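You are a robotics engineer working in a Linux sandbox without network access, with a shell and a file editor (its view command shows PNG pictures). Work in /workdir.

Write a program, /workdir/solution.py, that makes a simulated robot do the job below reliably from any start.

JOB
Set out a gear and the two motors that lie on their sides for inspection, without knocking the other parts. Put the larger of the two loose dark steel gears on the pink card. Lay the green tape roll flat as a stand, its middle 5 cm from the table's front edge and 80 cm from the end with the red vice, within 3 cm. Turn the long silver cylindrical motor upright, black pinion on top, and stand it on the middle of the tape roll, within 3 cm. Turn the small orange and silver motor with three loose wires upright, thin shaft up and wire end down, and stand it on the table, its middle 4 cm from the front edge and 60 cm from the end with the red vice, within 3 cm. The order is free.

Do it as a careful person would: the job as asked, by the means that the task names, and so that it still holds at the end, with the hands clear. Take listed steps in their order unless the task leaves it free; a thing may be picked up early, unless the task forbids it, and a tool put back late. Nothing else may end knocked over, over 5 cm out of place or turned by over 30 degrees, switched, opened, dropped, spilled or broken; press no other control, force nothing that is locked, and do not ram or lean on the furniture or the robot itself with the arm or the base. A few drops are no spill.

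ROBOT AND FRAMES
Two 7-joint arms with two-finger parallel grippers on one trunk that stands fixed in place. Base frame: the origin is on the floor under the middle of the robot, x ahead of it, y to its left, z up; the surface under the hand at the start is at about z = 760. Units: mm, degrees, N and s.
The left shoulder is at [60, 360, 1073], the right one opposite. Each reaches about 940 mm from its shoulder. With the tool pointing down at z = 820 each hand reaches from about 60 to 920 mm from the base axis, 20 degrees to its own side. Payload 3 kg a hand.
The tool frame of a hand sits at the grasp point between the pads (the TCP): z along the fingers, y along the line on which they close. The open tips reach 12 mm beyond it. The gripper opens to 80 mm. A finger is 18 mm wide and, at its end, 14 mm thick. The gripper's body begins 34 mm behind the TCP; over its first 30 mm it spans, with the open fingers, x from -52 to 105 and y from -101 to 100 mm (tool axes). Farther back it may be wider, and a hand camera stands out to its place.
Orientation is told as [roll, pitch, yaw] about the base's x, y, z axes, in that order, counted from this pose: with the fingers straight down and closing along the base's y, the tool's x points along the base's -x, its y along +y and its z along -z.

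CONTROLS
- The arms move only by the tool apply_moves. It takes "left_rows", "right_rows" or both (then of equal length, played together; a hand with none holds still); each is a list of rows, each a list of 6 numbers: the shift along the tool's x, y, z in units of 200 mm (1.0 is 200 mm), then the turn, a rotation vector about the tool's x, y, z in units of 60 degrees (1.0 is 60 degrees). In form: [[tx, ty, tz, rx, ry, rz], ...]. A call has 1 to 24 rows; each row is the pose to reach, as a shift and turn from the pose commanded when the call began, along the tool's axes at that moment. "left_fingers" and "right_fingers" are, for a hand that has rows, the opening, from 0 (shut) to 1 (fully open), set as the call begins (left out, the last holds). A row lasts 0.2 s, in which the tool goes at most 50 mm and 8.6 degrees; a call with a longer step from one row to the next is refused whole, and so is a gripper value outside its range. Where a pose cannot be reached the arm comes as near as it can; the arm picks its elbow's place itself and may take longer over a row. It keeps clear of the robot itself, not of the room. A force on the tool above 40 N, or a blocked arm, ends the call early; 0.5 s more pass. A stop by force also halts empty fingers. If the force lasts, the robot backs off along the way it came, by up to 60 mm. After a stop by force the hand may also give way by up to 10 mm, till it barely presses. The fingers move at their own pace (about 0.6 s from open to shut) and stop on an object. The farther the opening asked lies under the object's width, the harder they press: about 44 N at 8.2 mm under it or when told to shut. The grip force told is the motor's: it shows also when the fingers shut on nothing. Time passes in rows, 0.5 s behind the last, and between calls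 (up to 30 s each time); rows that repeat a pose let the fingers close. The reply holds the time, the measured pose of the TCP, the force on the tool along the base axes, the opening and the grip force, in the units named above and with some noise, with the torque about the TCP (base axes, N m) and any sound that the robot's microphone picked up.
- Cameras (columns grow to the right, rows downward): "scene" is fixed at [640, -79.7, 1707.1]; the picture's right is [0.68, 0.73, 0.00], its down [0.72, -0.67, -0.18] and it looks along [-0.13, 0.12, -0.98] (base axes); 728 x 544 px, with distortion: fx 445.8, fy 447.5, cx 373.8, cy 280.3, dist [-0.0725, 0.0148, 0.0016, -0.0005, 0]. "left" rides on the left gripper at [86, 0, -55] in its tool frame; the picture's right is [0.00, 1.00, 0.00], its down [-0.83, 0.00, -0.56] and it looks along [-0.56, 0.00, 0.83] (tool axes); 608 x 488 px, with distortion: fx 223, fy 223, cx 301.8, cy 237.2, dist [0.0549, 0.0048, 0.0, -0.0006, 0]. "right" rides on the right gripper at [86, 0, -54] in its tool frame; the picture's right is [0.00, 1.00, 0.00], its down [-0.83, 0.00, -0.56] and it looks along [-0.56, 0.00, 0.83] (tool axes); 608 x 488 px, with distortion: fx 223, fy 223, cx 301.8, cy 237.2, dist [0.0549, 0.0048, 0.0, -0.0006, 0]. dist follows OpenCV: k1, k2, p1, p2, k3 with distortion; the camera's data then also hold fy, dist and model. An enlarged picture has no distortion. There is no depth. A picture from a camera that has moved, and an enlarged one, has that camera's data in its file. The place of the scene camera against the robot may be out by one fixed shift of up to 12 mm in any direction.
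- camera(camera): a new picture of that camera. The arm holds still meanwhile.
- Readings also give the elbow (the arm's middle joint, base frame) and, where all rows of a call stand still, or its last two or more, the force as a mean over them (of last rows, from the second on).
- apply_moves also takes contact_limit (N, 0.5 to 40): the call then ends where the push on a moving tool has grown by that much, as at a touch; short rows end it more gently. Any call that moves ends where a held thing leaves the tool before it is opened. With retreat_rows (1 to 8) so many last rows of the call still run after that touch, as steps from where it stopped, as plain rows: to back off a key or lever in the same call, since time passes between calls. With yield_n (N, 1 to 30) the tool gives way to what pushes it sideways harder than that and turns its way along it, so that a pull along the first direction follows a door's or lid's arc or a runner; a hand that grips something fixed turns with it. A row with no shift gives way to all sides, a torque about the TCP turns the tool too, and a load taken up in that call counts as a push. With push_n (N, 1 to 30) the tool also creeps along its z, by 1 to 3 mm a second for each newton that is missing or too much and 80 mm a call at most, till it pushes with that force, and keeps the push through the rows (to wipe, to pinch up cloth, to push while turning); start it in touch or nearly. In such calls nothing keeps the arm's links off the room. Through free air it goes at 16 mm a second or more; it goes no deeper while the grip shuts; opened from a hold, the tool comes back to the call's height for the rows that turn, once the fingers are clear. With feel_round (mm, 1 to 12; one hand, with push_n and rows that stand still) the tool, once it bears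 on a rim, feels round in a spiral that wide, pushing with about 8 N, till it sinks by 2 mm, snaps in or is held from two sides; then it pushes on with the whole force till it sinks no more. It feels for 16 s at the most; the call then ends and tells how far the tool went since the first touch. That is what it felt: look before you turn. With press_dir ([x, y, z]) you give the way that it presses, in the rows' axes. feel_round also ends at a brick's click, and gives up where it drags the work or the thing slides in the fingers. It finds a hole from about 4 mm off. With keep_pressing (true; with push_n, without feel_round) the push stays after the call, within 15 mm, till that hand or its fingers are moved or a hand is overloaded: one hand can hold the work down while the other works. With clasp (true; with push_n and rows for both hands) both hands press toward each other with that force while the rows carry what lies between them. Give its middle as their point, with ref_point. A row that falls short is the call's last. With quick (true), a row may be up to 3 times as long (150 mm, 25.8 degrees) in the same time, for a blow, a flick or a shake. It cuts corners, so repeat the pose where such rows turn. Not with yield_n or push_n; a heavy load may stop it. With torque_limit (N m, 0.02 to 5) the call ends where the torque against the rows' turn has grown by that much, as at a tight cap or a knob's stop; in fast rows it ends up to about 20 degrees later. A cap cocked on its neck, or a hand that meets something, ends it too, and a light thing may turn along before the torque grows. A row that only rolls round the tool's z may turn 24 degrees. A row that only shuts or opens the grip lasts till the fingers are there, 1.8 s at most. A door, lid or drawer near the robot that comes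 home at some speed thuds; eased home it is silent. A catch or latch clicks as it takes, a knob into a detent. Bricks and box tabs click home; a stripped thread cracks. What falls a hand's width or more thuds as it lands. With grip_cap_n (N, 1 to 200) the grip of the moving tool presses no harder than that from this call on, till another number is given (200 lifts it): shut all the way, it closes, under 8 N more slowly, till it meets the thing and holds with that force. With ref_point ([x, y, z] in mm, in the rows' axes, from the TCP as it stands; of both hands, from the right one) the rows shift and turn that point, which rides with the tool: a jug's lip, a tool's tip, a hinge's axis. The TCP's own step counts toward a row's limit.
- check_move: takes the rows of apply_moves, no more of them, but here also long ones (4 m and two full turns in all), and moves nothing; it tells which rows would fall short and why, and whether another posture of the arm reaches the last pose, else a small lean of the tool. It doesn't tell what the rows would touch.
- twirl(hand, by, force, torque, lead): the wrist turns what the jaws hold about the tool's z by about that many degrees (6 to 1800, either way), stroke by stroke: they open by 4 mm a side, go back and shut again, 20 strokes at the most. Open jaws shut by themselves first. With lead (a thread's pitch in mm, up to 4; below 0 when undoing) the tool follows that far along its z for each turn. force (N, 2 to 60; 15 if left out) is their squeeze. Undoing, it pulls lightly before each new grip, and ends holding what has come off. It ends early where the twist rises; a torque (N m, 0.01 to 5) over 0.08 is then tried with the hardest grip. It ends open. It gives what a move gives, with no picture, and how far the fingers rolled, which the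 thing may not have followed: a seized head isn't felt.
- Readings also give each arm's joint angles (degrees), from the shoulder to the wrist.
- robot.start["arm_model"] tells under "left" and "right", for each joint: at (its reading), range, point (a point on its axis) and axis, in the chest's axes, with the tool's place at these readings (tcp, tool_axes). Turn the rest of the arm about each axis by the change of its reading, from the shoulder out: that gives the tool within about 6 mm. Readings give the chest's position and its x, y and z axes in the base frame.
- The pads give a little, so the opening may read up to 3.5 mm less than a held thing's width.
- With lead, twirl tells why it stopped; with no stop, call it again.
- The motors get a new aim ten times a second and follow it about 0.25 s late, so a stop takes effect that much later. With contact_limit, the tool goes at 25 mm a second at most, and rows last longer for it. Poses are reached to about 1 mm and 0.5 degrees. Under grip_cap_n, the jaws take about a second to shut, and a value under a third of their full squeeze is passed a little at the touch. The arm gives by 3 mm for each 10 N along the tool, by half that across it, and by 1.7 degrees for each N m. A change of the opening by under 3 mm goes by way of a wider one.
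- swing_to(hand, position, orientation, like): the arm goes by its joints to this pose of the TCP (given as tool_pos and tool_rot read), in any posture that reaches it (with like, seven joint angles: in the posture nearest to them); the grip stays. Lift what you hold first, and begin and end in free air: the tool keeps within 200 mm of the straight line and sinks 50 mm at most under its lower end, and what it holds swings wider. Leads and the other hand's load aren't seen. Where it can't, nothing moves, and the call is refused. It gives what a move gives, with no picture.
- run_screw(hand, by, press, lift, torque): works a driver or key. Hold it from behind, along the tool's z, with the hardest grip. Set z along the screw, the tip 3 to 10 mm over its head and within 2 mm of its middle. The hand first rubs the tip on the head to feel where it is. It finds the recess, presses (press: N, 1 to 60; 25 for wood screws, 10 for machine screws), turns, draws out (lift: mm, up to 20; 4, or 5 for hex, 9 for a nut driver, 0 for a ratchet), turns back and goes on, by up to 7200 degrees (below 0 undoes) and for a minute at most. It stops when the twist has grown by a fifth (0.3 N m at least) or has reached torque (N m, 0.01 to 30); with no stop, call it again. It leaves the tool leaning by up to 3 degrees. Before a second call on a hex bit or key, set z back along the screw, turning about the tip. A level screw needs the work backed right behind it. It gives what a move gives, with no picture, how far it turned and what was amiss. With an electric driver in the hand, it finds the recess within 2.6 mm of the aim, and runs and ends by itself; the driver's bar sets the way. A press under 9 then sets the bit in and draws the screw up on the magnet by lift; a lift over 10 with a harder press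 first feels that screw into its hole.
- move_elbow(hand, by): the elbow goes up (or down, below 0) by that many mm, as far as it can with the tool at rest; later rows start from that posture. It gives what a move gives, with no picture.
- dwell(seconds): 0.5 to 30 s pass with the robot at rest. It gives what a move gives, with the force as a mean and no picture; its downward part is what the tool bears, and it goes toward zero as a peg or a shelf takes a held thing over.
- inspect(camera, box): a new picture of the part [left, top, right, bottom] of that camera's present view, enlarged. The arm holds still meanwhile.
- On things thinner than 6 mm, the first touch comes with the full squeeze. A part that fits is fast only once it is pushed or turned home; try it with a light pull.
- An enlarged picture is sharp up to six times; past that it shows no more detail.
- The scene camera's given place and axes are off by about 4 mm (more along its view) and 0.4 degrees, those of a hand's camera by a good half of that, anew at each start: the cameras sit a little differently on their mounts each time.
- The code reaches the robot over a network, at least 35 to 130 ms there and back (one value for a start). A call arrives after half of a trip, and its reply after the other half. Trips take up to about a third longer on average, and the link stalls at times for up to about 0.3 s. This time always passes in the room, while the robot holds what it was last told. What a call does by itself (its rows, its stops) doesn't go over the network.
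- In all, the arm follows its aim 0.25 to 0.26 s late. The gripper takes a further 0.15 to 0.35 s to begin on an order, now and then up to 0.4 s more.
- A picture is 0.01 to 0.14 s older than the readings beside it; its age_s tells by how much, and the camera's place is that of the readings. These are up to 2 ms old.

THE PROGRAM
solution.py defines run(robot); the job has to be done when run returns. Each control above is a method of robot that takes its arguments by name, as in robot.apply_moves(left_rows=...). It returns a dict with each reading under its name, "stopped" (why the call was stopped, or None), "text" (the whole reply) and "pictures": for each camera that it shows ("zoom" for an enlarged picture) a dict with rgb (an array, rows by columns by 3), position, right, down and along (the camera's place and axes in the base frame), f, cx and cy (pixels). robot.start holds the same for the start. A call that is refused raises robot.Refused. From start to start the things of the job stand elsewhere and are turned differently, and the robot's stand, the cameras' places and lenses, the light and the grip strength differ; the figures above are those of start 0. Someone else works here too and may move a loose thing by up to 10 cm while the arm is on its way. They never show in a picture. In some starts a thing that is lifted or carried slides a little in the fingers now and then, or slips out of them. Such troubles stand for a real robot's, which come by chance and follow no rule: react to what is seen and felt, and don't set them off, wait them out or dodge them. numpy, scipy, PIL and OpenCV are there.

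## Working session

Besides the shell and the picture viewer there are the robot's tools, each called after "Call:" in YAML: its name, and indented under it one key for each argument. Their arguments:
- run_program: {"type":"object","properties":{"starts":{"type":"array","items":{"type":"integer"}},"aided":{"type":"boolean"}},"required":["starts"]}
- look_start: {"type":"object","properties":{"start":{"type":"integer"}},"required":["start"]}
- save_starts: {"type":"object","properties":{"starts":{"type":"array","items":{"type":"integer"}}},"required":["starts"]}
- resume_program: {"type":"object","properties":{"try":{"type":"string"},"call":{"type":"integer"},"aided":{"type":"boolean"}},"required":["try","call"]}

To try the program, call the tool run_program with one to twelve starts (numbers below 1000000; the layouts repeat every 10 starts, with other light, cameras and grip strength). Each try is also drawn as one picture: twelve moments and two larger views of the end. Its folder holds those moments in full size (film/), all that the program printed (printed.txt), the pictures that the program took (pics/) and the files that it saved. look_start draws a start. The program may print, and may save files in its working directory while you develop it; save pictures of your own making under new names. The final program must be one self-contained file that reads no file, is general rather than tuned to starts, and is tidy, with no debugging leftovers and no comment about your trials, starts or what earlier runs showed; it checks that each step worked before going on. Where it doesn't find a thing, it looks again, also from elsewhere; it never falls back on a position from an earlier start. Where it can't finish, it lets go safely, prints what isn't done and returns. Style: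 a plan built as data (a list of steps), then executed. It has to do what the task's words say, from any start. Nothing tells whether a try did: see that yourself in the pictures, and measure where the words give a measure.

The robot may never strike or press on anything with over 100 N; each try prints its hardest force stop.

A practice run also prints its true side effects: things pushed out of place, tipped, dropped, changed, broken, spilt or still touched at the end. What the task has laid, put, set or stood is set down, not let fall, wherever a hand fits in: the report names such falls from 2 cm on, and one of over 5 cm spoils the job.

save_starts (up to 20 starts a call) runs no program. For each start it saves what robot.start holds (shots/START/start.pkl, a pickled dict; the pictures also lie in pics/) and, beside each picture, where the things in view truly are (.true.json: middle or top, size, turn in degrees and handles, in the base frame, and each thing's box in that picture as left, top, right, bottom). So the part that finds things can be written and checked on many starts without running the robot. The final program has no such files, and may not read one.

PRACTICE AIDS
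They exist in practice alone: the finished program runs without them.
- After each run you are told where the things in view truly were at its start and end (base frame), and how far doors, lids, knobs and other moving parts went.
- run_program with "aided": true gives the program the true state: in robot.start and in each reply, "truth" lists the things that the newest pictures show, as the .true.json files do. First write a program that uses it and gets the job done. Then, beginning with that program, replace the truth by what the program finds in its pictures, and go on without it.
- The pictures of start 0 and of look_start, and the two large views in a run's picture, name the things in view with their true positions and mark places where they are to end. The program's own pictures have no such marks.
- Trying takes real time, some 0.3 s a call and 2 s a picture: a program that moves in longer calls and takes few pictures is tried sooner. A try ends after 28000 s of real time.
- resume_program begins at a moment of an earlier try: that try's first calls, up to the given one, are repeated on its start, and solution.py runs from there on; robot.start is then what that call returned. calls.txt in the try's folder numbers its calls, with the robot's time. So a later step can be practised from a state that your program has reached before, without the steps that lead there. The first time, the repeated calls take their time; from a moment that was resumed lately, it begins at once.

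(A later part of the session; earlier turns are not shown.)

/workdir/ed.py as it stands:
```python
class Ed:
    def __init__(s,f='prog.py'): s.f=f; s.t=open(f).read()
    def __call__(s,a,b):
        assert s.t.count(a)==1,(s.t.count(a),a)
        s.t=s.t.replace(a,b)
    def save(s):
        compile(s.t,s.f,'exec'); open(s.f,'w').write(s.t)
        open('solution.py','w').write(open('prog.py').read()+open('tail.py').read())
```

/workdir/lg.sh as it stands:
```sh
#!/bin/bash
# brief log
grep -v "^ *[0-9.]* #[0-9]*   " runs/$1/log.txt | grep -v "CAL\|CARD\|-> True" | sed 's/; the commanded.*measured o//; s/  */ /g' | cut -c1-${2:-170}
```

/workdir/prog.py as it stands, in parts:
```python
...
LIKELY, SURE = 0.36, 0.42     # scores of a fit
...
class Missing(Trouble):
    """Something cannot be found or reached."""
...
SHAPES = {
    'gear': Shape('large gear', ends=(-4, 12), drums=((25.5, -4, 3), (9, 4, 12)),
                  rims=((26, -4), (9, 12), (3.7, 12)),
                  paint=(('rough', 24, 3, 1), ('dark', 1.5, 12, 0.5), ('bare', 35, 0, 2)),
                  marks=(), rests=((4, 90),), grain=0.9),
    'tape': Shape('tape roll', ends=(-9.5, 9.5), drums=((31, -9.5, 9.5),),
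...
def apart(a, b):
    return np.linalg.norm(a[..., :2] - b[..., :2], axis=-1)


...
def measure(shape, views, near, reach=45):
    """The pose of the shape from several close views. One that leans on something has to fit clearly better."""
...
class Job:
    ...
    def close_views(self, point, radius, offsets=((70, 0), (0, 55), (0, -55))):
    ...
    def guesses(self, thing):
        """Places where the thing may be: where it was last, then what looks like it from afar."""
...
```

Call:
run_program:
  starts: [30,31,35,39]
  aided: true

```text
start 30: the program ran to its end; ended at 592 s after 466 calls; force stops 0; side effects: none; picture: runs/013_start30/film.png
truly, at the start (base frame, mm): large spur gear middle [751.0, 267.0, 768.0], turned -169.0 degrees; index card middle [770.0, 70.0, 760.0], turned -90.0 degrees; insulating tape middle [659.0, -13.0, 769.0], turned -86.0 degrees; table front strip top [630.0, -250.0, 760.0], turned -90.0 degrees; brushed motor middle [824.0, -131.0, 779.0], turned 91.0 degrees; brushless motor middle [855.0, -68.0, 775.0], turned 177.0 degrees; hollow-ended pulley middle [838.0, -251.0, 790.0], turned to 0.0 degrees (shut 0.0, open 360.0); five-way motor plug middle [812.0, -266.0, 764.0], turned -13.0 degrees; motor lead middle [817.0, -294.0, 766.0]; pinion middle [843.0, -329.0, 790.0], turned to -0.0 degrees (shut 0.0, open 360.0); ferrite-lead round stepper motor middle [840.0, -251.0, 770.0], turned -91.0 degrees; brass-pinion round stepper motor middle [842.0, -328.0, 771.0], turned -146.0 degrees; motor lead middle [871.0, -245.0, 771.0]; pinion middle [860.0, -130.0, 779.0], turned to -0.0 degrees (shut 0.0, open 360.0); pinion middle [903.0, -268.0, 787.0], turned to -0.0 degrees (shut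 0.0, open 360.0); pinion middle [892.0, -341.0, 784.0], turned to -0.0 degrees (shut 0.0, open 360.0)
truly, at the end (base frame, mm): large spur gear middle [751.0, 267.0, 768.0], turned -169.0 degrees; index card middle [770.0, 70.0, 760.0], turned -90.0 degrees; insulating tape middle [556.0, -173.0, 769.0], turned -94.0 degrees; table front strip top [630.0, -250.0, 760.0], turned -90.0 degrees; brushed motor middle [555.0, -170.0, 804.0], turned -155.0 degrees; brushless motor middle [855.0, -68.0, 775.0], turned 177.0 degrees; vice jaw middle [500.0, 540.0, 830.0], slid to 0.0 (shut 0.0, open 80.0); vice screw bar middle [425.0, 540.0, 806.0], turned to 0.0 degrees (shut 0.0, open 200.0); pinion middle [555.0, -170.0, 841.0], turned to 0.0 degrees (shut 0.0, open 360.0); pinion middle [843.0, -329.0, 790.0], turned to -0.0 degrees (shut 0.0, open 360.0); brass-pinion round stepper motor middle [842.0, -328.0, 771.0], turned -146.0 degrees; motor lead middle [817.0, -294.0, 766.0]; five-way motor plug middle [812.0, -266.0, 764.0], turned -13.0 degrees; pinion middle [892.0, -341.0, 784.0], turned to -0.0 degrees (shut 0.0, open 360.0); hollow-ended pulley middle [838.0, -251.0, 790.0], turned to 0.0 degrees (shut 0.0, open 360.0); end-stop block middle [904.0, -396.0, 773.0], turned -90.0 degrees
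truly, parts that move: hollow-ended pulley turns from 0 (shut) to 360 (open) degrees: 0 at the start, 0 to 0 on the way, 0 at the end; pinion turns from 0 (shut) to 360 (open) degrees: -0 at the start, -0 to -0 on the way, -0 at the end; pinion turns from 0 (shut) to 360 (open) degrees: -0 at the start, -0 to -0 on the way, -0 at the end; pinion turns from 0 (shut) to 360 (open) degrees: -0 at the start, -0 to -0 on the way, -0 at the end; pinion turns from 0 (shut) to 360 (open) degrees: -0 at the start, -0 to -0 on the way, -0 at the end; vice jaw slides from 0 (shut) to 80 (open) mm: 0 at the start, 0 to 0 on the way, 0 at the end; vice screw bar turns from 0 (shut) to 200 (open) degrees: 0 at the start, 0 to 0 on the way, 0 at the end; pinion turns from 0 (shut) to 360 (open) degrees: -0 at the start, -0 to -0 on the way, 0 at the end
stand the long motor on the tape roll: the long motor is not seen where it was
stand the long motor on the tape roll: the load slipped in the fingers
stand the long motor on the tape roll: the long motor is not seen where it was
stand the long motor on the tape roll: the load slipped in the fingers
stand the long motor on the tape roll: the load slipped in the fingers
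All steps are done.

start 31: the program ran to its end; ended at 379 s after 291 calls; force stops 0; side effects: none; picture: runs/013_start31/film.png
truly, at the start (base frame, mm): large spur gear middle [600.0, 176.0, 768.0], turned -127.0 degrees; index card middle [772.0, 59.0, 760.0], turned 100.0 degrees; insulating tape middle [664.0, -253.0, 769.0], turned -85.0 degrees; table front strip top [630.0, -250.0, 760.0], turned -90.0 degrees; brushed motor middle [824.0, -131.0, 779.0], turned 91.0 degrees; brushless motor middle [855.0, -68.0, 775.0], turned 177.0 degrees; hollow-ended pulley middle [838.0, -251.0, 790.0], turned to 0.0 degrees (shut 0.0, open 360.0); five-way motor plug middle [812.0, -266.0, 764.0], turned -13.0 degrees; motor lead middle [817.0, -294.0, 766.0]; pinion middle [843.0, -329.0, 790.0], turned to -0.0 degrees (shut 0.0, open 360.0); ferrite-lead round stepper motor middle [840.0, -251.0, 770.0], turned -91.0 degrees; brass-pinion round stepper motor middle [842.0, -327.0, 771.0], turned -146.0 degrees; motor lead middle [871.0, -245.0, 771.0]; pinion middle [903.0, -268.0, 787.0], turned to -0.0 degrees (shut 0.0, open 360.0); pinion middle [892.0, -341.0, 784.0], turned to -0.0 degrees (shut 0.0, open 360.0); pinion middle [860.0, -130.0, 779.0], turned to -0.0 degrees (shut 0.0, open 360.0)
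truly, at the end (base frame, mm): large spur gear middle [600.0, 176.0, 768.0], turned -127.0 degrees; index card middle [772.0, 59.0, 760.0], turned 100.0 degrees; insulating tape middle [557.0, -174.0, 769.0], turned -87.0 degrees; table front strip top [630.0, -250.0, 760.0], turned -90.0 degrees; brushed motor middle [558.0, -176.0, 804.0], turned -167.0 degrees; brushless motor middle [855.0, -68.0, 775.0], turned 177.0 degrees; vice jaw middle [500.0, 540.0, 830.0], slid to 0.0 (shut 0.0, open 80.0); vice screw bar middle [425.0, 540.0, 806.0], turned to 0.0 degrees (shut 0.0, open 200.0); pinion middle [558.0, -176.0, 841.0], turned to 0.0 degrees (shut 0.0, open 360.0); pinion middle [843.0, -329.0, 790.0], turned to -0.0 degrees (shut 0.0, open 360.0); brass-pinion round stepper motor middle [842.0, -327.0, 771.0], turned -146.0 degrees; motor lead middle [817.0, -294.0, 766.0]; five-way motor plug middle [812.0, -266.0, 764.0], turned -13.0 degrees; pinion middle [892.0, -341.0, 784.0], turned to -0.0 degrees (shut 0.0, open 360.0); hollow-ended pulley middle [838.0, -251.0, 790.0], turned to 0.0 degrees (shut 0.0, open 360.0); end-stop block middle [904.0, -396.0, 773.0], turned -90.0 degrees
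truly, parts that move: hollow-ended pulley turns from 0 (shut) to 360 (open) degrees: 0 at the start, 0 to 0 on the way, 0 at the end; pinion turns from 0 (shut) to 360 (open) degrees: -0 at the start, -0 to -0 on the way, -0 at the end; pinion turns from 0 (shut) to 360 (open) degrees: -0 at the start, -0 to -0 on the way, -0 at the end; pinion turns from 0 (shut) to 360 (open) degrees: -0 at the start, -0 to -0 on the way, -0 at the end; pinion turns from 0 (shut) to 360 (open) degrees: -0 at the start, -0 to -0 on the way, -0 at the end; tester power key slides from 0 (shut) to 2 (open) mm: -0 at the start, -0 to -0 on the way, -0 at the end; vice jaw slides from 0 (shut) to 80 (open) mm: 0 at the start, 0 to 0 on the way, 0 at the end; vice screw bar turns from 0 (shut) to 200 (open) degrees: 0 at the start, 0 to 0 on the way, 0 at the end
lay the tape roll as a stand: the tape roll is not seen where it was
All steps are done.

start 35: the program ran to its end; ended at 241 s after 185 calls; force stops 0; side effects: none; picture: runs/013_start35/film.png
truly, at the start (base frame, mm): large spur gear middle [458.0, 147.0, 768.0], turned -171.0 degrees; index card middle [681.0, 100.0, 760.0], turned 79.0 degrees; insulating tape middle [438.0, -253.0, 769.0], turned 114.0 degrees; table front strip top [530.0, -200.0, 760.0], turned -90.0 degrees; brushed motor middle [724.0, -81.0, 779.0], turned 91.0 degrees; brushless motor middle [755.0, -18.0, 775.0], turned 177.0 degrees; rubber stamp middle [720.0, 230.0, 794.0], turned -90.0 degrees; hollow-ended pulley middle [738.0, -201.0, 790.0], turned to 0.0 degrees (shut 0.0, open 360.0); five-way motor plug middle [712.0, -216.0, 764.0], turned -13.0 degrees; motor lead middle [717.0, -244.0, 766.0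]; ferrite-lead round stepper motor middle [740.0, -201.0, 770.0], turned -91.0 degrees; pinion middle [743.0, -279.0, 790.0], turned to -0.0 degrees (shut 0.0, open 360.0); brass-pinion round stepper motor middle [742.0, -277.0, 771.0], turned -146.0 degrees; phase wire middle [717.0, -20.0, 767.0]; phase wire middle [717.0, -10.0, 765.0]; parts scale tare button middle [834.0, 345.0, 779.0], slid to -0.0 (shut 0.0, open 2.0)
truly, at the end (base frame, mm): large spur gear middle [458.0, 147.0, 768.0], turned -171.0 degrees; index card middle [681.0, 100.0, 760.0], turned 79.0 degrees; insulating tape middle [459.0, -125.0, 769.0], turned 123.0 degrees; table front strip top [530.0, -200.0, 760.0], turned -90.0 degrees; brushed motor middle [462.0, -125.0, 804.0], turned 70.0 degrees; brushless motor middle [755.0, -18.0, 775.0], turned 177.0 degrees; vice jaw middle [400.0, 590.0, 830.0], slid to 0.0 (shut 0.0, open 80.0); tester power key middle [714.0, -700.0, 814.0], slid to -0.0 (shut 0.0, open 2.0); tester speed dial middle [745.0, -710.0, 821.0], turned to 0.0 degrees (shut 0.0, open 120.0); pinion middle [743.0, -279.0, 790.0], turned to -0.0 degrees (shut 0.0, open 360.0); tester run key middle [714.0, -731.0, 814.0], slid to -0.0 (shut 0.0, open 2.0); end-stop block middle [804.0, -346.0, 773.0], turned -90.0 degrees; brass-pinion round stepper motor middle [742.0, -277.0, 771.0], turned -146.0 degrees; vice screw bar middle [325.0, 590.0, 806.0], turned to 0.0 degrees (shut 0.0, open 200.0); parts scale tare button middle [834.0, 345.0, 779.0], slid to -0.0 (shut 0.0, open 2.0); tester ohm key middle [714.0, -762.0, 814.0], slid to -0.0 (shut 0.0, open 2.0)
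truly, parts that move: hollow-ended pulley turns from 0 (shut) to 360 (open) degrees: 0 at the start, 0 to 0 on the way, 0 at the end; pinion turns from 0 (shut) to 360 (open) degrees: -0 at the start, -0 to -0 on the way, -0 at the end; parts scale tare button slides from 0 (shut) to 2 (open) mm: -0 at the start, -0 to -0 on the way, -0 at the end; tester power key slides from 0 (shut) to 2 (open) mm: -0 at the start, -0 to -0 on the way, -0 at the end; motor bell turns from 0 (shut) to 360 (open) degrees: 0.1 at the start, 0.1 to 0.1 on the way, 0.1 at the end; tester speed dial turns from 0 (shut) to 120 (open) degrees: 0 at the start, 0 to 0 on the way, 0 at the end; tester run key slides from 0 (shut) to 2 (open) mm: -0 at the start, -0 to -0 on the way, -0 at the end; large flanged pulley turns from 0 (shut) to 360 (open) degrees: 0 at the start, 0 to 0 on the way, 0 at the end
All steps are done.

start 39: the program ran to its end; ended at 5069 s after 4426 calls; force stops 0; side effects: dc motor on the floor; picture: runs/013_start39/film.png
truly, at the start (base frame, mm): large spur gear middle [565.0, 91.0, 768.0], turned 41.0 degrees; index card middle [670.0, 170.0, 760.0], turned -90.0 degrees; insulating tape middle [607.0, -75.0, 769.0], turned -69.0 degrees; table front strip top [530.0, -150.0, 760.0], turned -90.0 degrees; brushed motor middle [724.0, -31.0, 779.0], turned 91.0 degrees; brushless motor middle [755.0, 32.0, 775.0], turned 177.0 degrees; rubber stamp middle [720.0, 280.0, 794.0], turned -90.0 degrees; hollow-ended pulley middle [738.0, -151.0, 790.0], turned to 0.0 degrees (shut 0.0, open 360.0); pinion middle [743.0, -229.0, 790.0], turned to -0.0 degrees (shut 0.0, open 360.0); motor lead middle [717.0, -194.0, 766.0];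 five-way motor plug middle [712.0, -166.0, 764.0], turned -13.0 degrees; ferrite-lead round stepper motor middle [740.0, -151.0, 770.0], turned -91.0 degrees; brass-pinion round stepper motor middle [742.0, -228.0, 771.0], turned -146.0 degrees; motor lead middle [771.0, -145.0, 771.0]; phase wire middle [717.0, 40.0, 765.0]; pinion middle [792.0, -241.0, 784.0], turned to -0.0 degrees (shut 0.0, open 360.0)
truly, at the end (base frame, mm): large spur gear middle [565.0, 91.0, 768.0], turned 41.0 degrees; index card middle [670.0, 170.0, 760.0], turned -90.0 degrees; insulating tape middle [458.0, -70.0, 769.0], turned -59.0 degrees; table front strip top [530.0, -150.0, 760.0], turned -90.0 degrees; brushed motor middle [625.0, -165.0, 19.0], turned 51.0 degrees; brushless motor middle [755.0, 32.0, 775.0], turned 177.0 degrees; tester power key middle [714.0, -650.0, 814.0], slid to -0.0 (shut 0.0, open 2.0); tester run key middle [714.0, -681.0, 814.0], slid to -0.0 (shut 0.0, open 2.0); vice jaw middle [400.0, 640.0, 830.0], slid to 0.0 (shut 0.0, open 80.0); tester ohm key middle [714.0, -712.0, 814.0], slid to -0.0 (shut 0.0, open 2.0); tester direction knob middle [745.0, -708.0, 821.0], turned to 0.0 degrees (shut 0.0, open 60.0); rubber stamp middle [720.0, 280.0, 794.0], turned -90.0 degrees; stepper tester middle [750.0, -630.0, 786.0], turned -90.0 degrees; parts scale tare button middle [834.0, 395.0, 779.0], slid to -0.0 (shut 0.0, open 2.0); end-stop lever middle [789.0, -309.0, 777.0], turned to -0.0 degrees (shut 0.0, open 8.0); pinion middle [743.0, -229.0, 790.0], turned to -0.0 degrees (shut 0.0, open 360.0)
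truly, parts that move: hollow-ended pulley turns from 0 (shut) to 360 (open) degrees: 0 at the start, 0 to 0 on the way, 0 at the end; pinion turns from 0 (shut) to 360 (open) degrees: -0 at the start, -0 to -0 on the way, -0 at the end; pinion turns from 0 (shut) to 360 (open) degrees: -0 at the start, -0 to -0 on the way, -0 at the end; tester power key slides from 0 (shut) to 2 (open) mm: -0 at the start, -0 to -0 on the way, -0 at the end; tester speed dial turns from 0 (shut) to 120 (open) degrees: 0 at the start, 0 to 0 on the way, 0 at the end; tester run key slides from 0 (shut) to 2 (open) mm: -0 at the start, -0 to -0 on the way, -0 at the end; motor bell turns from 0 (shut) to 360 (open) degrees: 0.1 at the start, 0.1 to 0.1 on the way, 0.1 at the end; tester direction knob turns from 0 (shut) to 60 (open) degrees: 0 at the start, 0 to 0 on the way, 0 at the end
stand the long motor on the tape roll: the long motor was not found
lay the tape roll as a stand: the long motor is not seen where it was
take the long motor out from among the other parts: the long motor was not found
stand the long motor on the tape roll: the long motor is not seen where it was
stand the long motor on the tape roll: the long motor was not found
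take the long motor out from among the other parts: the long motor is not seen where it was
take the long motor out from among the other parts: the long motor was not found
stand the long motor on the tape roll: the long motor was not found
take the long motor out from among the other parts: the right hand fell short
take the long motor out from among the other parts: the long motor was not found
stand the long motor on the tape roll: the long motor is not seen where it was
stand the long motor on the tape roll: the long motor was not found
Not done: take the long motor out from among the other parts
Not done: stand the long motor on the tape roll
```

```bash
cd /workdir; for s in 30 31; do echo == $s; ./lg.sh 013_start$s 150 | sed -n '/SCENARIO/,$p' | grep -v "MEASURE tape\|STEP long tape -> False" | head -28; done; echo == 39; ./lg.sh 013_start39 150 | sed -n '/SCENARIO/,$p' | head -6;  ./lg.sh 013_start39 150 | sed -n '/SCENARIO/,$p' | grep "MEASURE long.* s 0.[4-9]\|PRE\|WAY" | head -12
```

```text
== 30
 243.4 #204 SCENARIO off centre 270
 246.5 #206 LOWER True to 798.6 at [ 556.5 -178.2 807.6 -0.4 -44.9 -9.9] gap 36.7
 277.9 #234 MEASURE long motor [ 571.7 -183. 789.5] az -20 el 74 s 0.54 from [ 556.6 -172.9 804.6]
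 283.5 #239 WAY right cost 20.4 w 37 grip [ 572. -183. 790. 0. -29. -30.] via [ 632. -190. 812. 0. 8. -16.] place [ 640. -350. 779. 0. 45. -3.] room 3
 291.1 #244 PRE [ 578.2 -186.5 789.5] az -19 el 74 s 0.48 [ 6.5 -3.5 0. ]
 291.1 #244 TROUBLE advance the long motor is not seen where it was STEP tape (50, 800) -> None
 291.1 #244 TROUBLE advance the long motor is not seen where it was STEP long tape -> None
 317.2 #265 MEASURE long motor [ 571.4 -183.1 789.4] az -26 el 77 s 0.51 from [ 571.7 -183. 789.5]
 323.6 #271 WAY right cost 21.9 w 37 grip [ 571. -183. 789. 0. -32. -30.] via [ 631. -190. 811. 0. 6. -15.] place [ 640. -350. 778. 0. 45. -1.] room 3
 332.2 #276 PRE [ 575.1 -184. 789.4] az -20 el 77 s 0.49 [ 3.7 -0.9 0. ]
 351.8 #286 LOWER True to 772.5 at [ 639.9 -350.9 779.8 0.3 45.2 -0.9] gap 36.8
 355.1 #288 STEP tape (50, 800) -> False
 368.3 #300 WAY left cost 0.0 w 62 grip [ 525. -141. 772. 0. 0. -45.] via [ 560. -162. 784. 0. 0. -45.] place [ 557. -172. 772. 0. 0. -50.] room 207
 378.2 #305 PRE [ 526. -140.2 769.5] az 10 el 90 s 0.78 [1.1 1. 0. ]
 390.6 #312 LOWER False to 766.0 at [ 555.8 -172.3 771.6 0. -0.2 -50.2] gap 59.9
 393.6 #314 STEP tape (50, 800) -> False
 415.8 #330 MEASURE long motor [ 639.9 -351.3 778.5] az -1 el 0 s 0.55 from [ 640. -350. 778.5]
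 420.5 #335 WAY right cost 0.1 w 37 grip [ 640. -351. 778. 0. 45. -1.] via [ 640. -241. 817. 0. -45. 0.] place [ 555. -174. 805. 0. -45. 0.] room 162
 427.4 #340 PRE [ 640.8 -351.4 778.5] az -2 el 0 s 0.60 [ 0.9 -0.1 0. ]
 435.9 #344 TROUBLE advance the load slipped in the fingers STEP long tape -> None
 436.9 #345 LOWER True to 760.0 at [ 642.9 -350.7 809.9 -0.3 45. -1.6] gap 0.1
 456.0 #363 MEASURE long motor [ 639.3 -363.3 778.5] az -2 el 0 s 0.53 from [ 641.8 -350.6 806.9]
 460.5 #368 WAY right cost 0.1 w 37 grip [ 639. -363. 778. 0. 45. -2.] via [ 640. -303. 817. 0. -45. -20.] place [ 555. -173. 805. 0. -45. -20.] room 
 468.9 #373 PRE [ 640. -363. 778.5] az -2 el 0 s 0.66 [0.7 0.3 0. ]
 476.7 #377 TROUBLE advance the load slipped in the fingers STEP long tape -> None
 477.8 #378 LOWER True to 760.0 at [ 640.5 -361.1 801.4 -0.1 45. -2.4] gap 30.5
 494.3 #395 MEASURE long motor [ 638.2 -361.7 778.5] az -2 el 0 s 0.52 from [ 638.7 -363.4 802. ]
 498.6 #400 WAY right cost 0.1 w 37 grip [ 638. -362. 778. 0. 45. -2.] via [ 640. -252. 817. 0. -45. 0.] place [ 555. -174. 805. 0. -45. 0.] room 171
== 31
 184.6 #161 SCENARIO off centre 90
 187.6 #163 LOWER True to 798.6 at [ 560.4 -165.4 811.3 0. -45. -30.3] gap 36.6
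 213.3 #181 MEASURE long motor [ 558.3 -172.4 804.5] az -120 el 79 s 0.54 from [ 559.8 -171.5 804.6]
 218.9 #186 WAY right cost 15.0 w 37 grip [ 558. -172. 805. 0. 52. 15.] via [593. -87. 827. 0. 52. 15.] place [620. 10. 778. 0. -30. 142.] room 28
 226.1 #191 PRE [ 558. -172.4 804.5] az -116 el 79 s 0.66 [-0.2 0. 0. ]
 251.1 #204 LOWER True to 772.5 at [620. 10.5 780.5 -0.1 -30.2 142.1] gap 37.0
 270.5 #219 MEASURE long motor [618.7 11.9 778.5] az -37 el 0 s 0.56 from [620. 10. 778.5]
 277.3 #224 WAY right cost 1.0 w 37 grip [619. 12. 778. 0. 45. -37.] via [617. 10. 817. 0. -45. -30.] place [ 557. -175. 805. 0. -45. -30.] room 139
 286.2 #229 PRE [620.7 12.6 778.5] az -36 el 0 s 0.68 [2.1 0.8 0. ]
 310.1 #242 INHAND [ 558.5 -177.1 815.5] az 162 el 89 s 0.50 expected [ 556.9 -176.2 815. ] az -120 el 90 s 0.00
 310.1 #242 INHAND [ 558.9 -176. 769.4] az -31 el 90 s 0.60 expected [ 556.9 -174.9 769.5] az -4 el 90 s 0.76
 313.9 #244 LOWER True to 798.2 at [ 559.2 -177. 805.9 -0.3 -44.6 -29.8] gap 36.8
 346.8 #264 MEASURE long motor [ 557.3 -176.5 805. ] az 12 el 90 s 0.61 from [ 556.9 -174.9 804.6]
 360.1 #276 MEASURE long motor [ 557.3 -176.5 805. ] az -5 el 90 s 0.60 from [ 557.3 -176.5 805. ]
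 374.0 #290 MEASURE long motor [ 557.4 -176.6 805. ] az 11 el 90 s 0.62 from [ 557.3 -176.5 805. ]
 379.2 #292 END cpu 39
== 39
 160.7 #136 SCENARIO off centre 315
 163.8 #138 LOWER True to 798.6 at [462.6 -75. 810.5 -0.2 -45.1 0.4] gap 36.9
 166.9 #140 STEP long tape -> False
 170.7 #142 TROUBLE move the right hand fell short move right [ 476.6 -181.1 1017.1 0.2 -26.7 0.1] [ 111 5 -80 124 164 -33 -137] gap 79.7 
 182.8 #150 MEASURE tape roll [489.4 -94.6 769.5] az 1 el 90 s 0.76 from [457.8 -69.1 769.5]
 187.5 #156 MEASURE tape roll [489.2 -94.5 769.5] az 1 el 90 s 0.79 from [489.4 -94.6 769.5]
 375.5 #327 MEASURE long motor [ 725.4 -551.9 770.5] az 0 el 17 s 0.40 from [ 731. -572.2 778.5]
 588.0 #522 MEASURE long motor [ 716.9 -560.5 774.6] az -90 el 0 s 0.40 from [ 722.3 -547.3 778.5]
 625.5 #556 MEASURE long motor [ 715.2 -560.9 778.5] az -90 el 0 s 0.40 from [ 717.2 -554.6 778.5]
 813.6 #720 MEASURE long motor [ 715.3 -559.1 778.5] az -90 el 0 s 0.41 from [ 715.5 -576.7 778.5]
1049.6 #937 MEASURE long motor [ 715.2 -558.8 778.5] az -90 el 0 s 0.43 from [ 716.3 -582.8 778.5]
1054.7 #942 WAY right cost 69.8 w 37 grip [ 715. -559. 778. 0. -12. -90.] via [ 570. -499. 790. 0. -12. -90.] place [ 560. -450. 778. 0. -12. 0.] room
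1063.8 #947 PRE [ 719.7 -554.1 778.5] az -90 el 0 s 0.25 [4.5 4.7 0. ]
1080.5 #961 WAY left cost 0.0 w 62 grip [489. -94. 772. 0. 0. -45.] via [493. -84. 784. 0. 0. -50.] place [458. -70. 772. 0. 0. -50.] room 190
1090.0 #966 PRE [488.5 -94.7 769.5] az 4 el 90 s 0.77 [-0.9 -0.4 0. ]
1279.2 #1126 MEASURE long motor [ 715.6 -558.4 778.5] az -90 el 0 s 0.42 from [ 710.7 -570.3 778.5]
1320.9 #1165 MEASURE long motor [ 715.4 -559.9 778.5] az -89 el 0 s 0.41 from [ 711.7 -554.6 778.5]
1328.0 #1171 MEASURE long motor [ 716.6 -561.2 775.6] az -90 el 1 s 0.40 from [ 716.1 -554.5 778.5]
```

```bash
cd /workdir; awk '$1>148 && $1<176' runs/013_start39/log.txt | grep "move\|swing" | sed 's/  */ /g' | cut -c1-120; cat > tw.py <<'E'
import glob,re,numpy as np,sys
rows=[]
for f in sorted(glob.glob('runs/%s*/log.txt'%sys.argv[1])):
    last=None
    for l in open(f):
        m=re.search(r' move (\w+) \[(.*?)\] \[(.*?)\]',l)
        if m: last=(m[1],np.array(m[2].split(),float),np.array(m[3].split(),int))
        if 'LOWER' in l and last[1][4]<-38:
            s=1 if last[0]=='left' else -1; p=last[1]
            tw=(p[5]-np.degrees(np.arctan2(p[1]-360*s,p[0]-60)))*s
            rows.append((last[0],round(tw),round(np.hypot(p[1]-360*s,p[0]-60)),f[5:16],last[2]))
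seen=set()
for r in sorted(rows,key=lambda r:r[:3]):
    if (r[0],r[3]) not in seen: print(*r)
    seen.add((r[0],r[3]))
E
python tw.py 01
```

```text
 150.5 #131 move right [ 562. -206.2 800.5 -0.3 44.7 -0.2] [19 46 -7 92 13 88 6] gap 36.9 
 152.2 #132 move right [ 572.4 -197.8 806.3 0. 14.8 0. ] [ 27 30 -10 118 13 48 8] gap 36.9 
 154.0 #133 move right [ 582.7 -185.4 811.6 -0.1 -15.2 -0.2] [ 37 26 -16 136 8 6 16] gap 36.9 
 157.6 #134 move right [ 592.6 -175.6 817.3 -0.2 -45.2 0.3] [100 73 -64 128 138 24 -61] gap 36.9 
 159.1 #135 move right [ 526.7 -122.1 817. -0.2 -45. 0.4] [110 68 -61 131 137 15 -57] gap 36.9 
 160.7 #136 move right [455.4 -70.3 817.3 -0.1 -45.1 0.3] [119 62 -57 132 136 4 -52] gap 36.9 
 161.6 #137 move right [461.9 -74.3 818.4 -0.2 -45.1 0.4] [118 62 -58 132 136 5 -52] gap 36.9 
 163.8 #138 move right [462.6 -75. 810.5 -0.2 -45.1 0.4] [118 64 -57 132 137 6 -52] gap 36.9 touch
 166.9 #140 move right [431.2 -74.2 843.5 -0.2 -45.1 0.4] [124 56 -59 137 134 1 -51] gap 58.7 
 168.7 #141 move right [431.2 -74.2 994.7 -0.2 -45. 0.4] [128 18 -69 137 120 -26 -64] gap 79.7 
 170.7 #142 TROUBLE move the right hand fell short move right [ 476.6 -181.1 1017.1 0.2 -26.7 0.1] [ 111 5 -80 124 164 -
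 175.3 #143 swing [-1.1, 16.8, -11.2, 92.2, -2.0, 95.5, -12.2] None
left 47 547 012_start38 [105  58 -53 138  10  -9  73]
left 50 562 011_start32 [ 98  59 -54 134   6  -4  79]
left 53 519 012_start43 [106  58 -55 141  11  -5  78]
left 53 522 011_start33 [106  58 -55 141  12  -5  78]
left 54 586 010_start20 [100  60 -55 129   1   2  85]
left 55 590 011_start31 [ 99  60 -54 128   0   3  86]
left 56 478 010_start25 [115  57 -56 148  10  -4  84]
left 56 478 011_start34 [115  56 -59 148  -6  -4  97]
left 56 478 012_start35 [115  57 -56 147  10  -4  84]
left 62 449 011_start36 [114  55 -58 151   1   0  97]
left 63 661 012_start37 [103  54 -47 110 -23  22 103]
left 71 451 012_start39 [114  54 -59 147   4  11 100]
right 21 527 013_start30 [103  69 -61 131 152  19 -75]
right 35 493 013_start39 [118  64 -57 132 137   6 -52]
right 41 530 011_start30 [ 83  49 -41 140  47 -19  30]
right 41 532 010_start20 [ 84  50 -43 140  40 -18  36]
right 45 545 012_start37 [114  59 -56 139  -4 -11  84]
right 45 554 011_start32 [ 93  54 -53 138  21  -8  58]
right 50 470 013_start35 [111  53 -53 150  37  -9  55]
right 50 532 011_start31 [ 95  58 -53 138  44  -2  46]
right 50 532 013_start31 [ 92  54 -61 141 -16  -5  96]
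right 52 482 012_start38 [103  54 -64 149 -17  -5 102]
right 56 491 012_start39 [117  58 -56 145  36   0  61]
right 57 495 011_start36 [118  59 -56 143  43   2  55]
right 58 500 012_start43 [106  53 -62 145  -3   1  92]
right 58 506 011_start33 [105  54 -62 143 -13   2 101]
right 61 461 012_start35 [116  54 -60 150  13   3  84]
right 61 463 010_start25 [115  54 -62 150   5   2  90]
right 66 491 012_start46 [116  54 -61 143   6  10  91]
right 71 464 011_start34 [114  53 -62 146   1  14 100]
```

```bash
cd /workdir; python - <<'E'
from ed import Ed
r=Ed()
r("twist = (twist - 50 * self.side) / 25 if","twist = (twist - 68 * self.side) / 20 if")
r('''        """How awkward a pose is for this arm. A hand that points far outward is easier when turned aside."""''',
  '''        """How awkward a pose is for this arm. A hand that points far outward is turned aside, or its wrist flips."""''')
r('''    steady: bool = True    # whether it can stand on the bare table
''','''    sure: float = 0.46     # score from which close views are believed
    steady: bool = True    # whether it can stand on the bare table
''')
r("rests=((14.5, 0), (21, 90)), grain=0.5),","rests=((14.5, 0), (21, 90)), grain=0.5, sure=0.41),")
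r('''        for guess in self.guesses(thing):
            pose = measure(SHAPES[thing], self.close_views(guess, 75), guess)
            if pose.score > 0.3 and apart(pose.centre, guess) > 25:
                pose = measure(SHAPES[thing], self.close_views(pose.centre, 75), pose.centre)
                self.overview = None
            if pose.score > SURE:
                self.known[thing] = pose
                return pose
        raise Missing(f'the {SHAPES[thing].name} was not found')
''','''        shape, visited = SHAPES[thing], []
        for guess in self.guesses(thing):
            if sum(apart(guess, spot) < 30 for spot in visited) > 2:
                continue
            visited.append(guess)
            pose = measure(shape, self.close_views(guess, 75), guess)
            if pose.score > 0.3 and apart(pose.centre, guess) > 25:
                pose = measure(shape, self.close_views(pose.centre, 75), pose.centre)
                self.overview = None
            if pose.score > shape.sure:
                self.known[thing] = pose
                return pose
        raise Missing(f'the {shape.name} was not found')
''')
r.save()
E
cat > sc.py <<'E'
import glob,re,sys,collections,numpy as np
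d=collections.defaultdict(list)
for pat in sys.argv[1:]:
  for f in sorted(glob.glob('runs/%s*/log.txt'%pat)):
    for l in open(f):
        m=re.search(r'MEASURE (\w+) .* el (-?\d+) s ([-\d.]+)',l)
        if m: d[m[1]].append(float(m[3]))
for k,v in d.items():
    h=collections.Counter(int(round(x*100))//2*2 for x in v if x>=.3)
    print(k,' '.join('%d:%d'%x for x in sorted(h.items())))
E
python sc.py 010 011 012_start35 012_start38 012_start39 012_start4 013
```

```text
large 30:1 36:1 38:1 54:1 56:5 58:5 60:4 62:10 64:8 66:16 68:1
tape 48:1 50:4 52:12 54:19 56:11 58:2 64:1 72:3 74:5 76:25 78:42 80:6 82:2
long 30:66 32:104 34:59 36:46 38:35 40:38 42:5 48:1 50:1 52:9 54:31 56:25 58:8 60:24 62:16 64:2
small 42:1 44:1 46:5 48:3 50:7 52:21 54:17 56:5 58:6 60:1
```

```bash
cd /workdir; python - <<'E'
from ed import Ed
r=Ed()
r("marks=(), rests=((9.5, 90),), grain=0.5),","marks=(), rests=((9.5, 90),), grain=0.5, sure=0.38),")
r.save()
E
```

```text
(no output)
```

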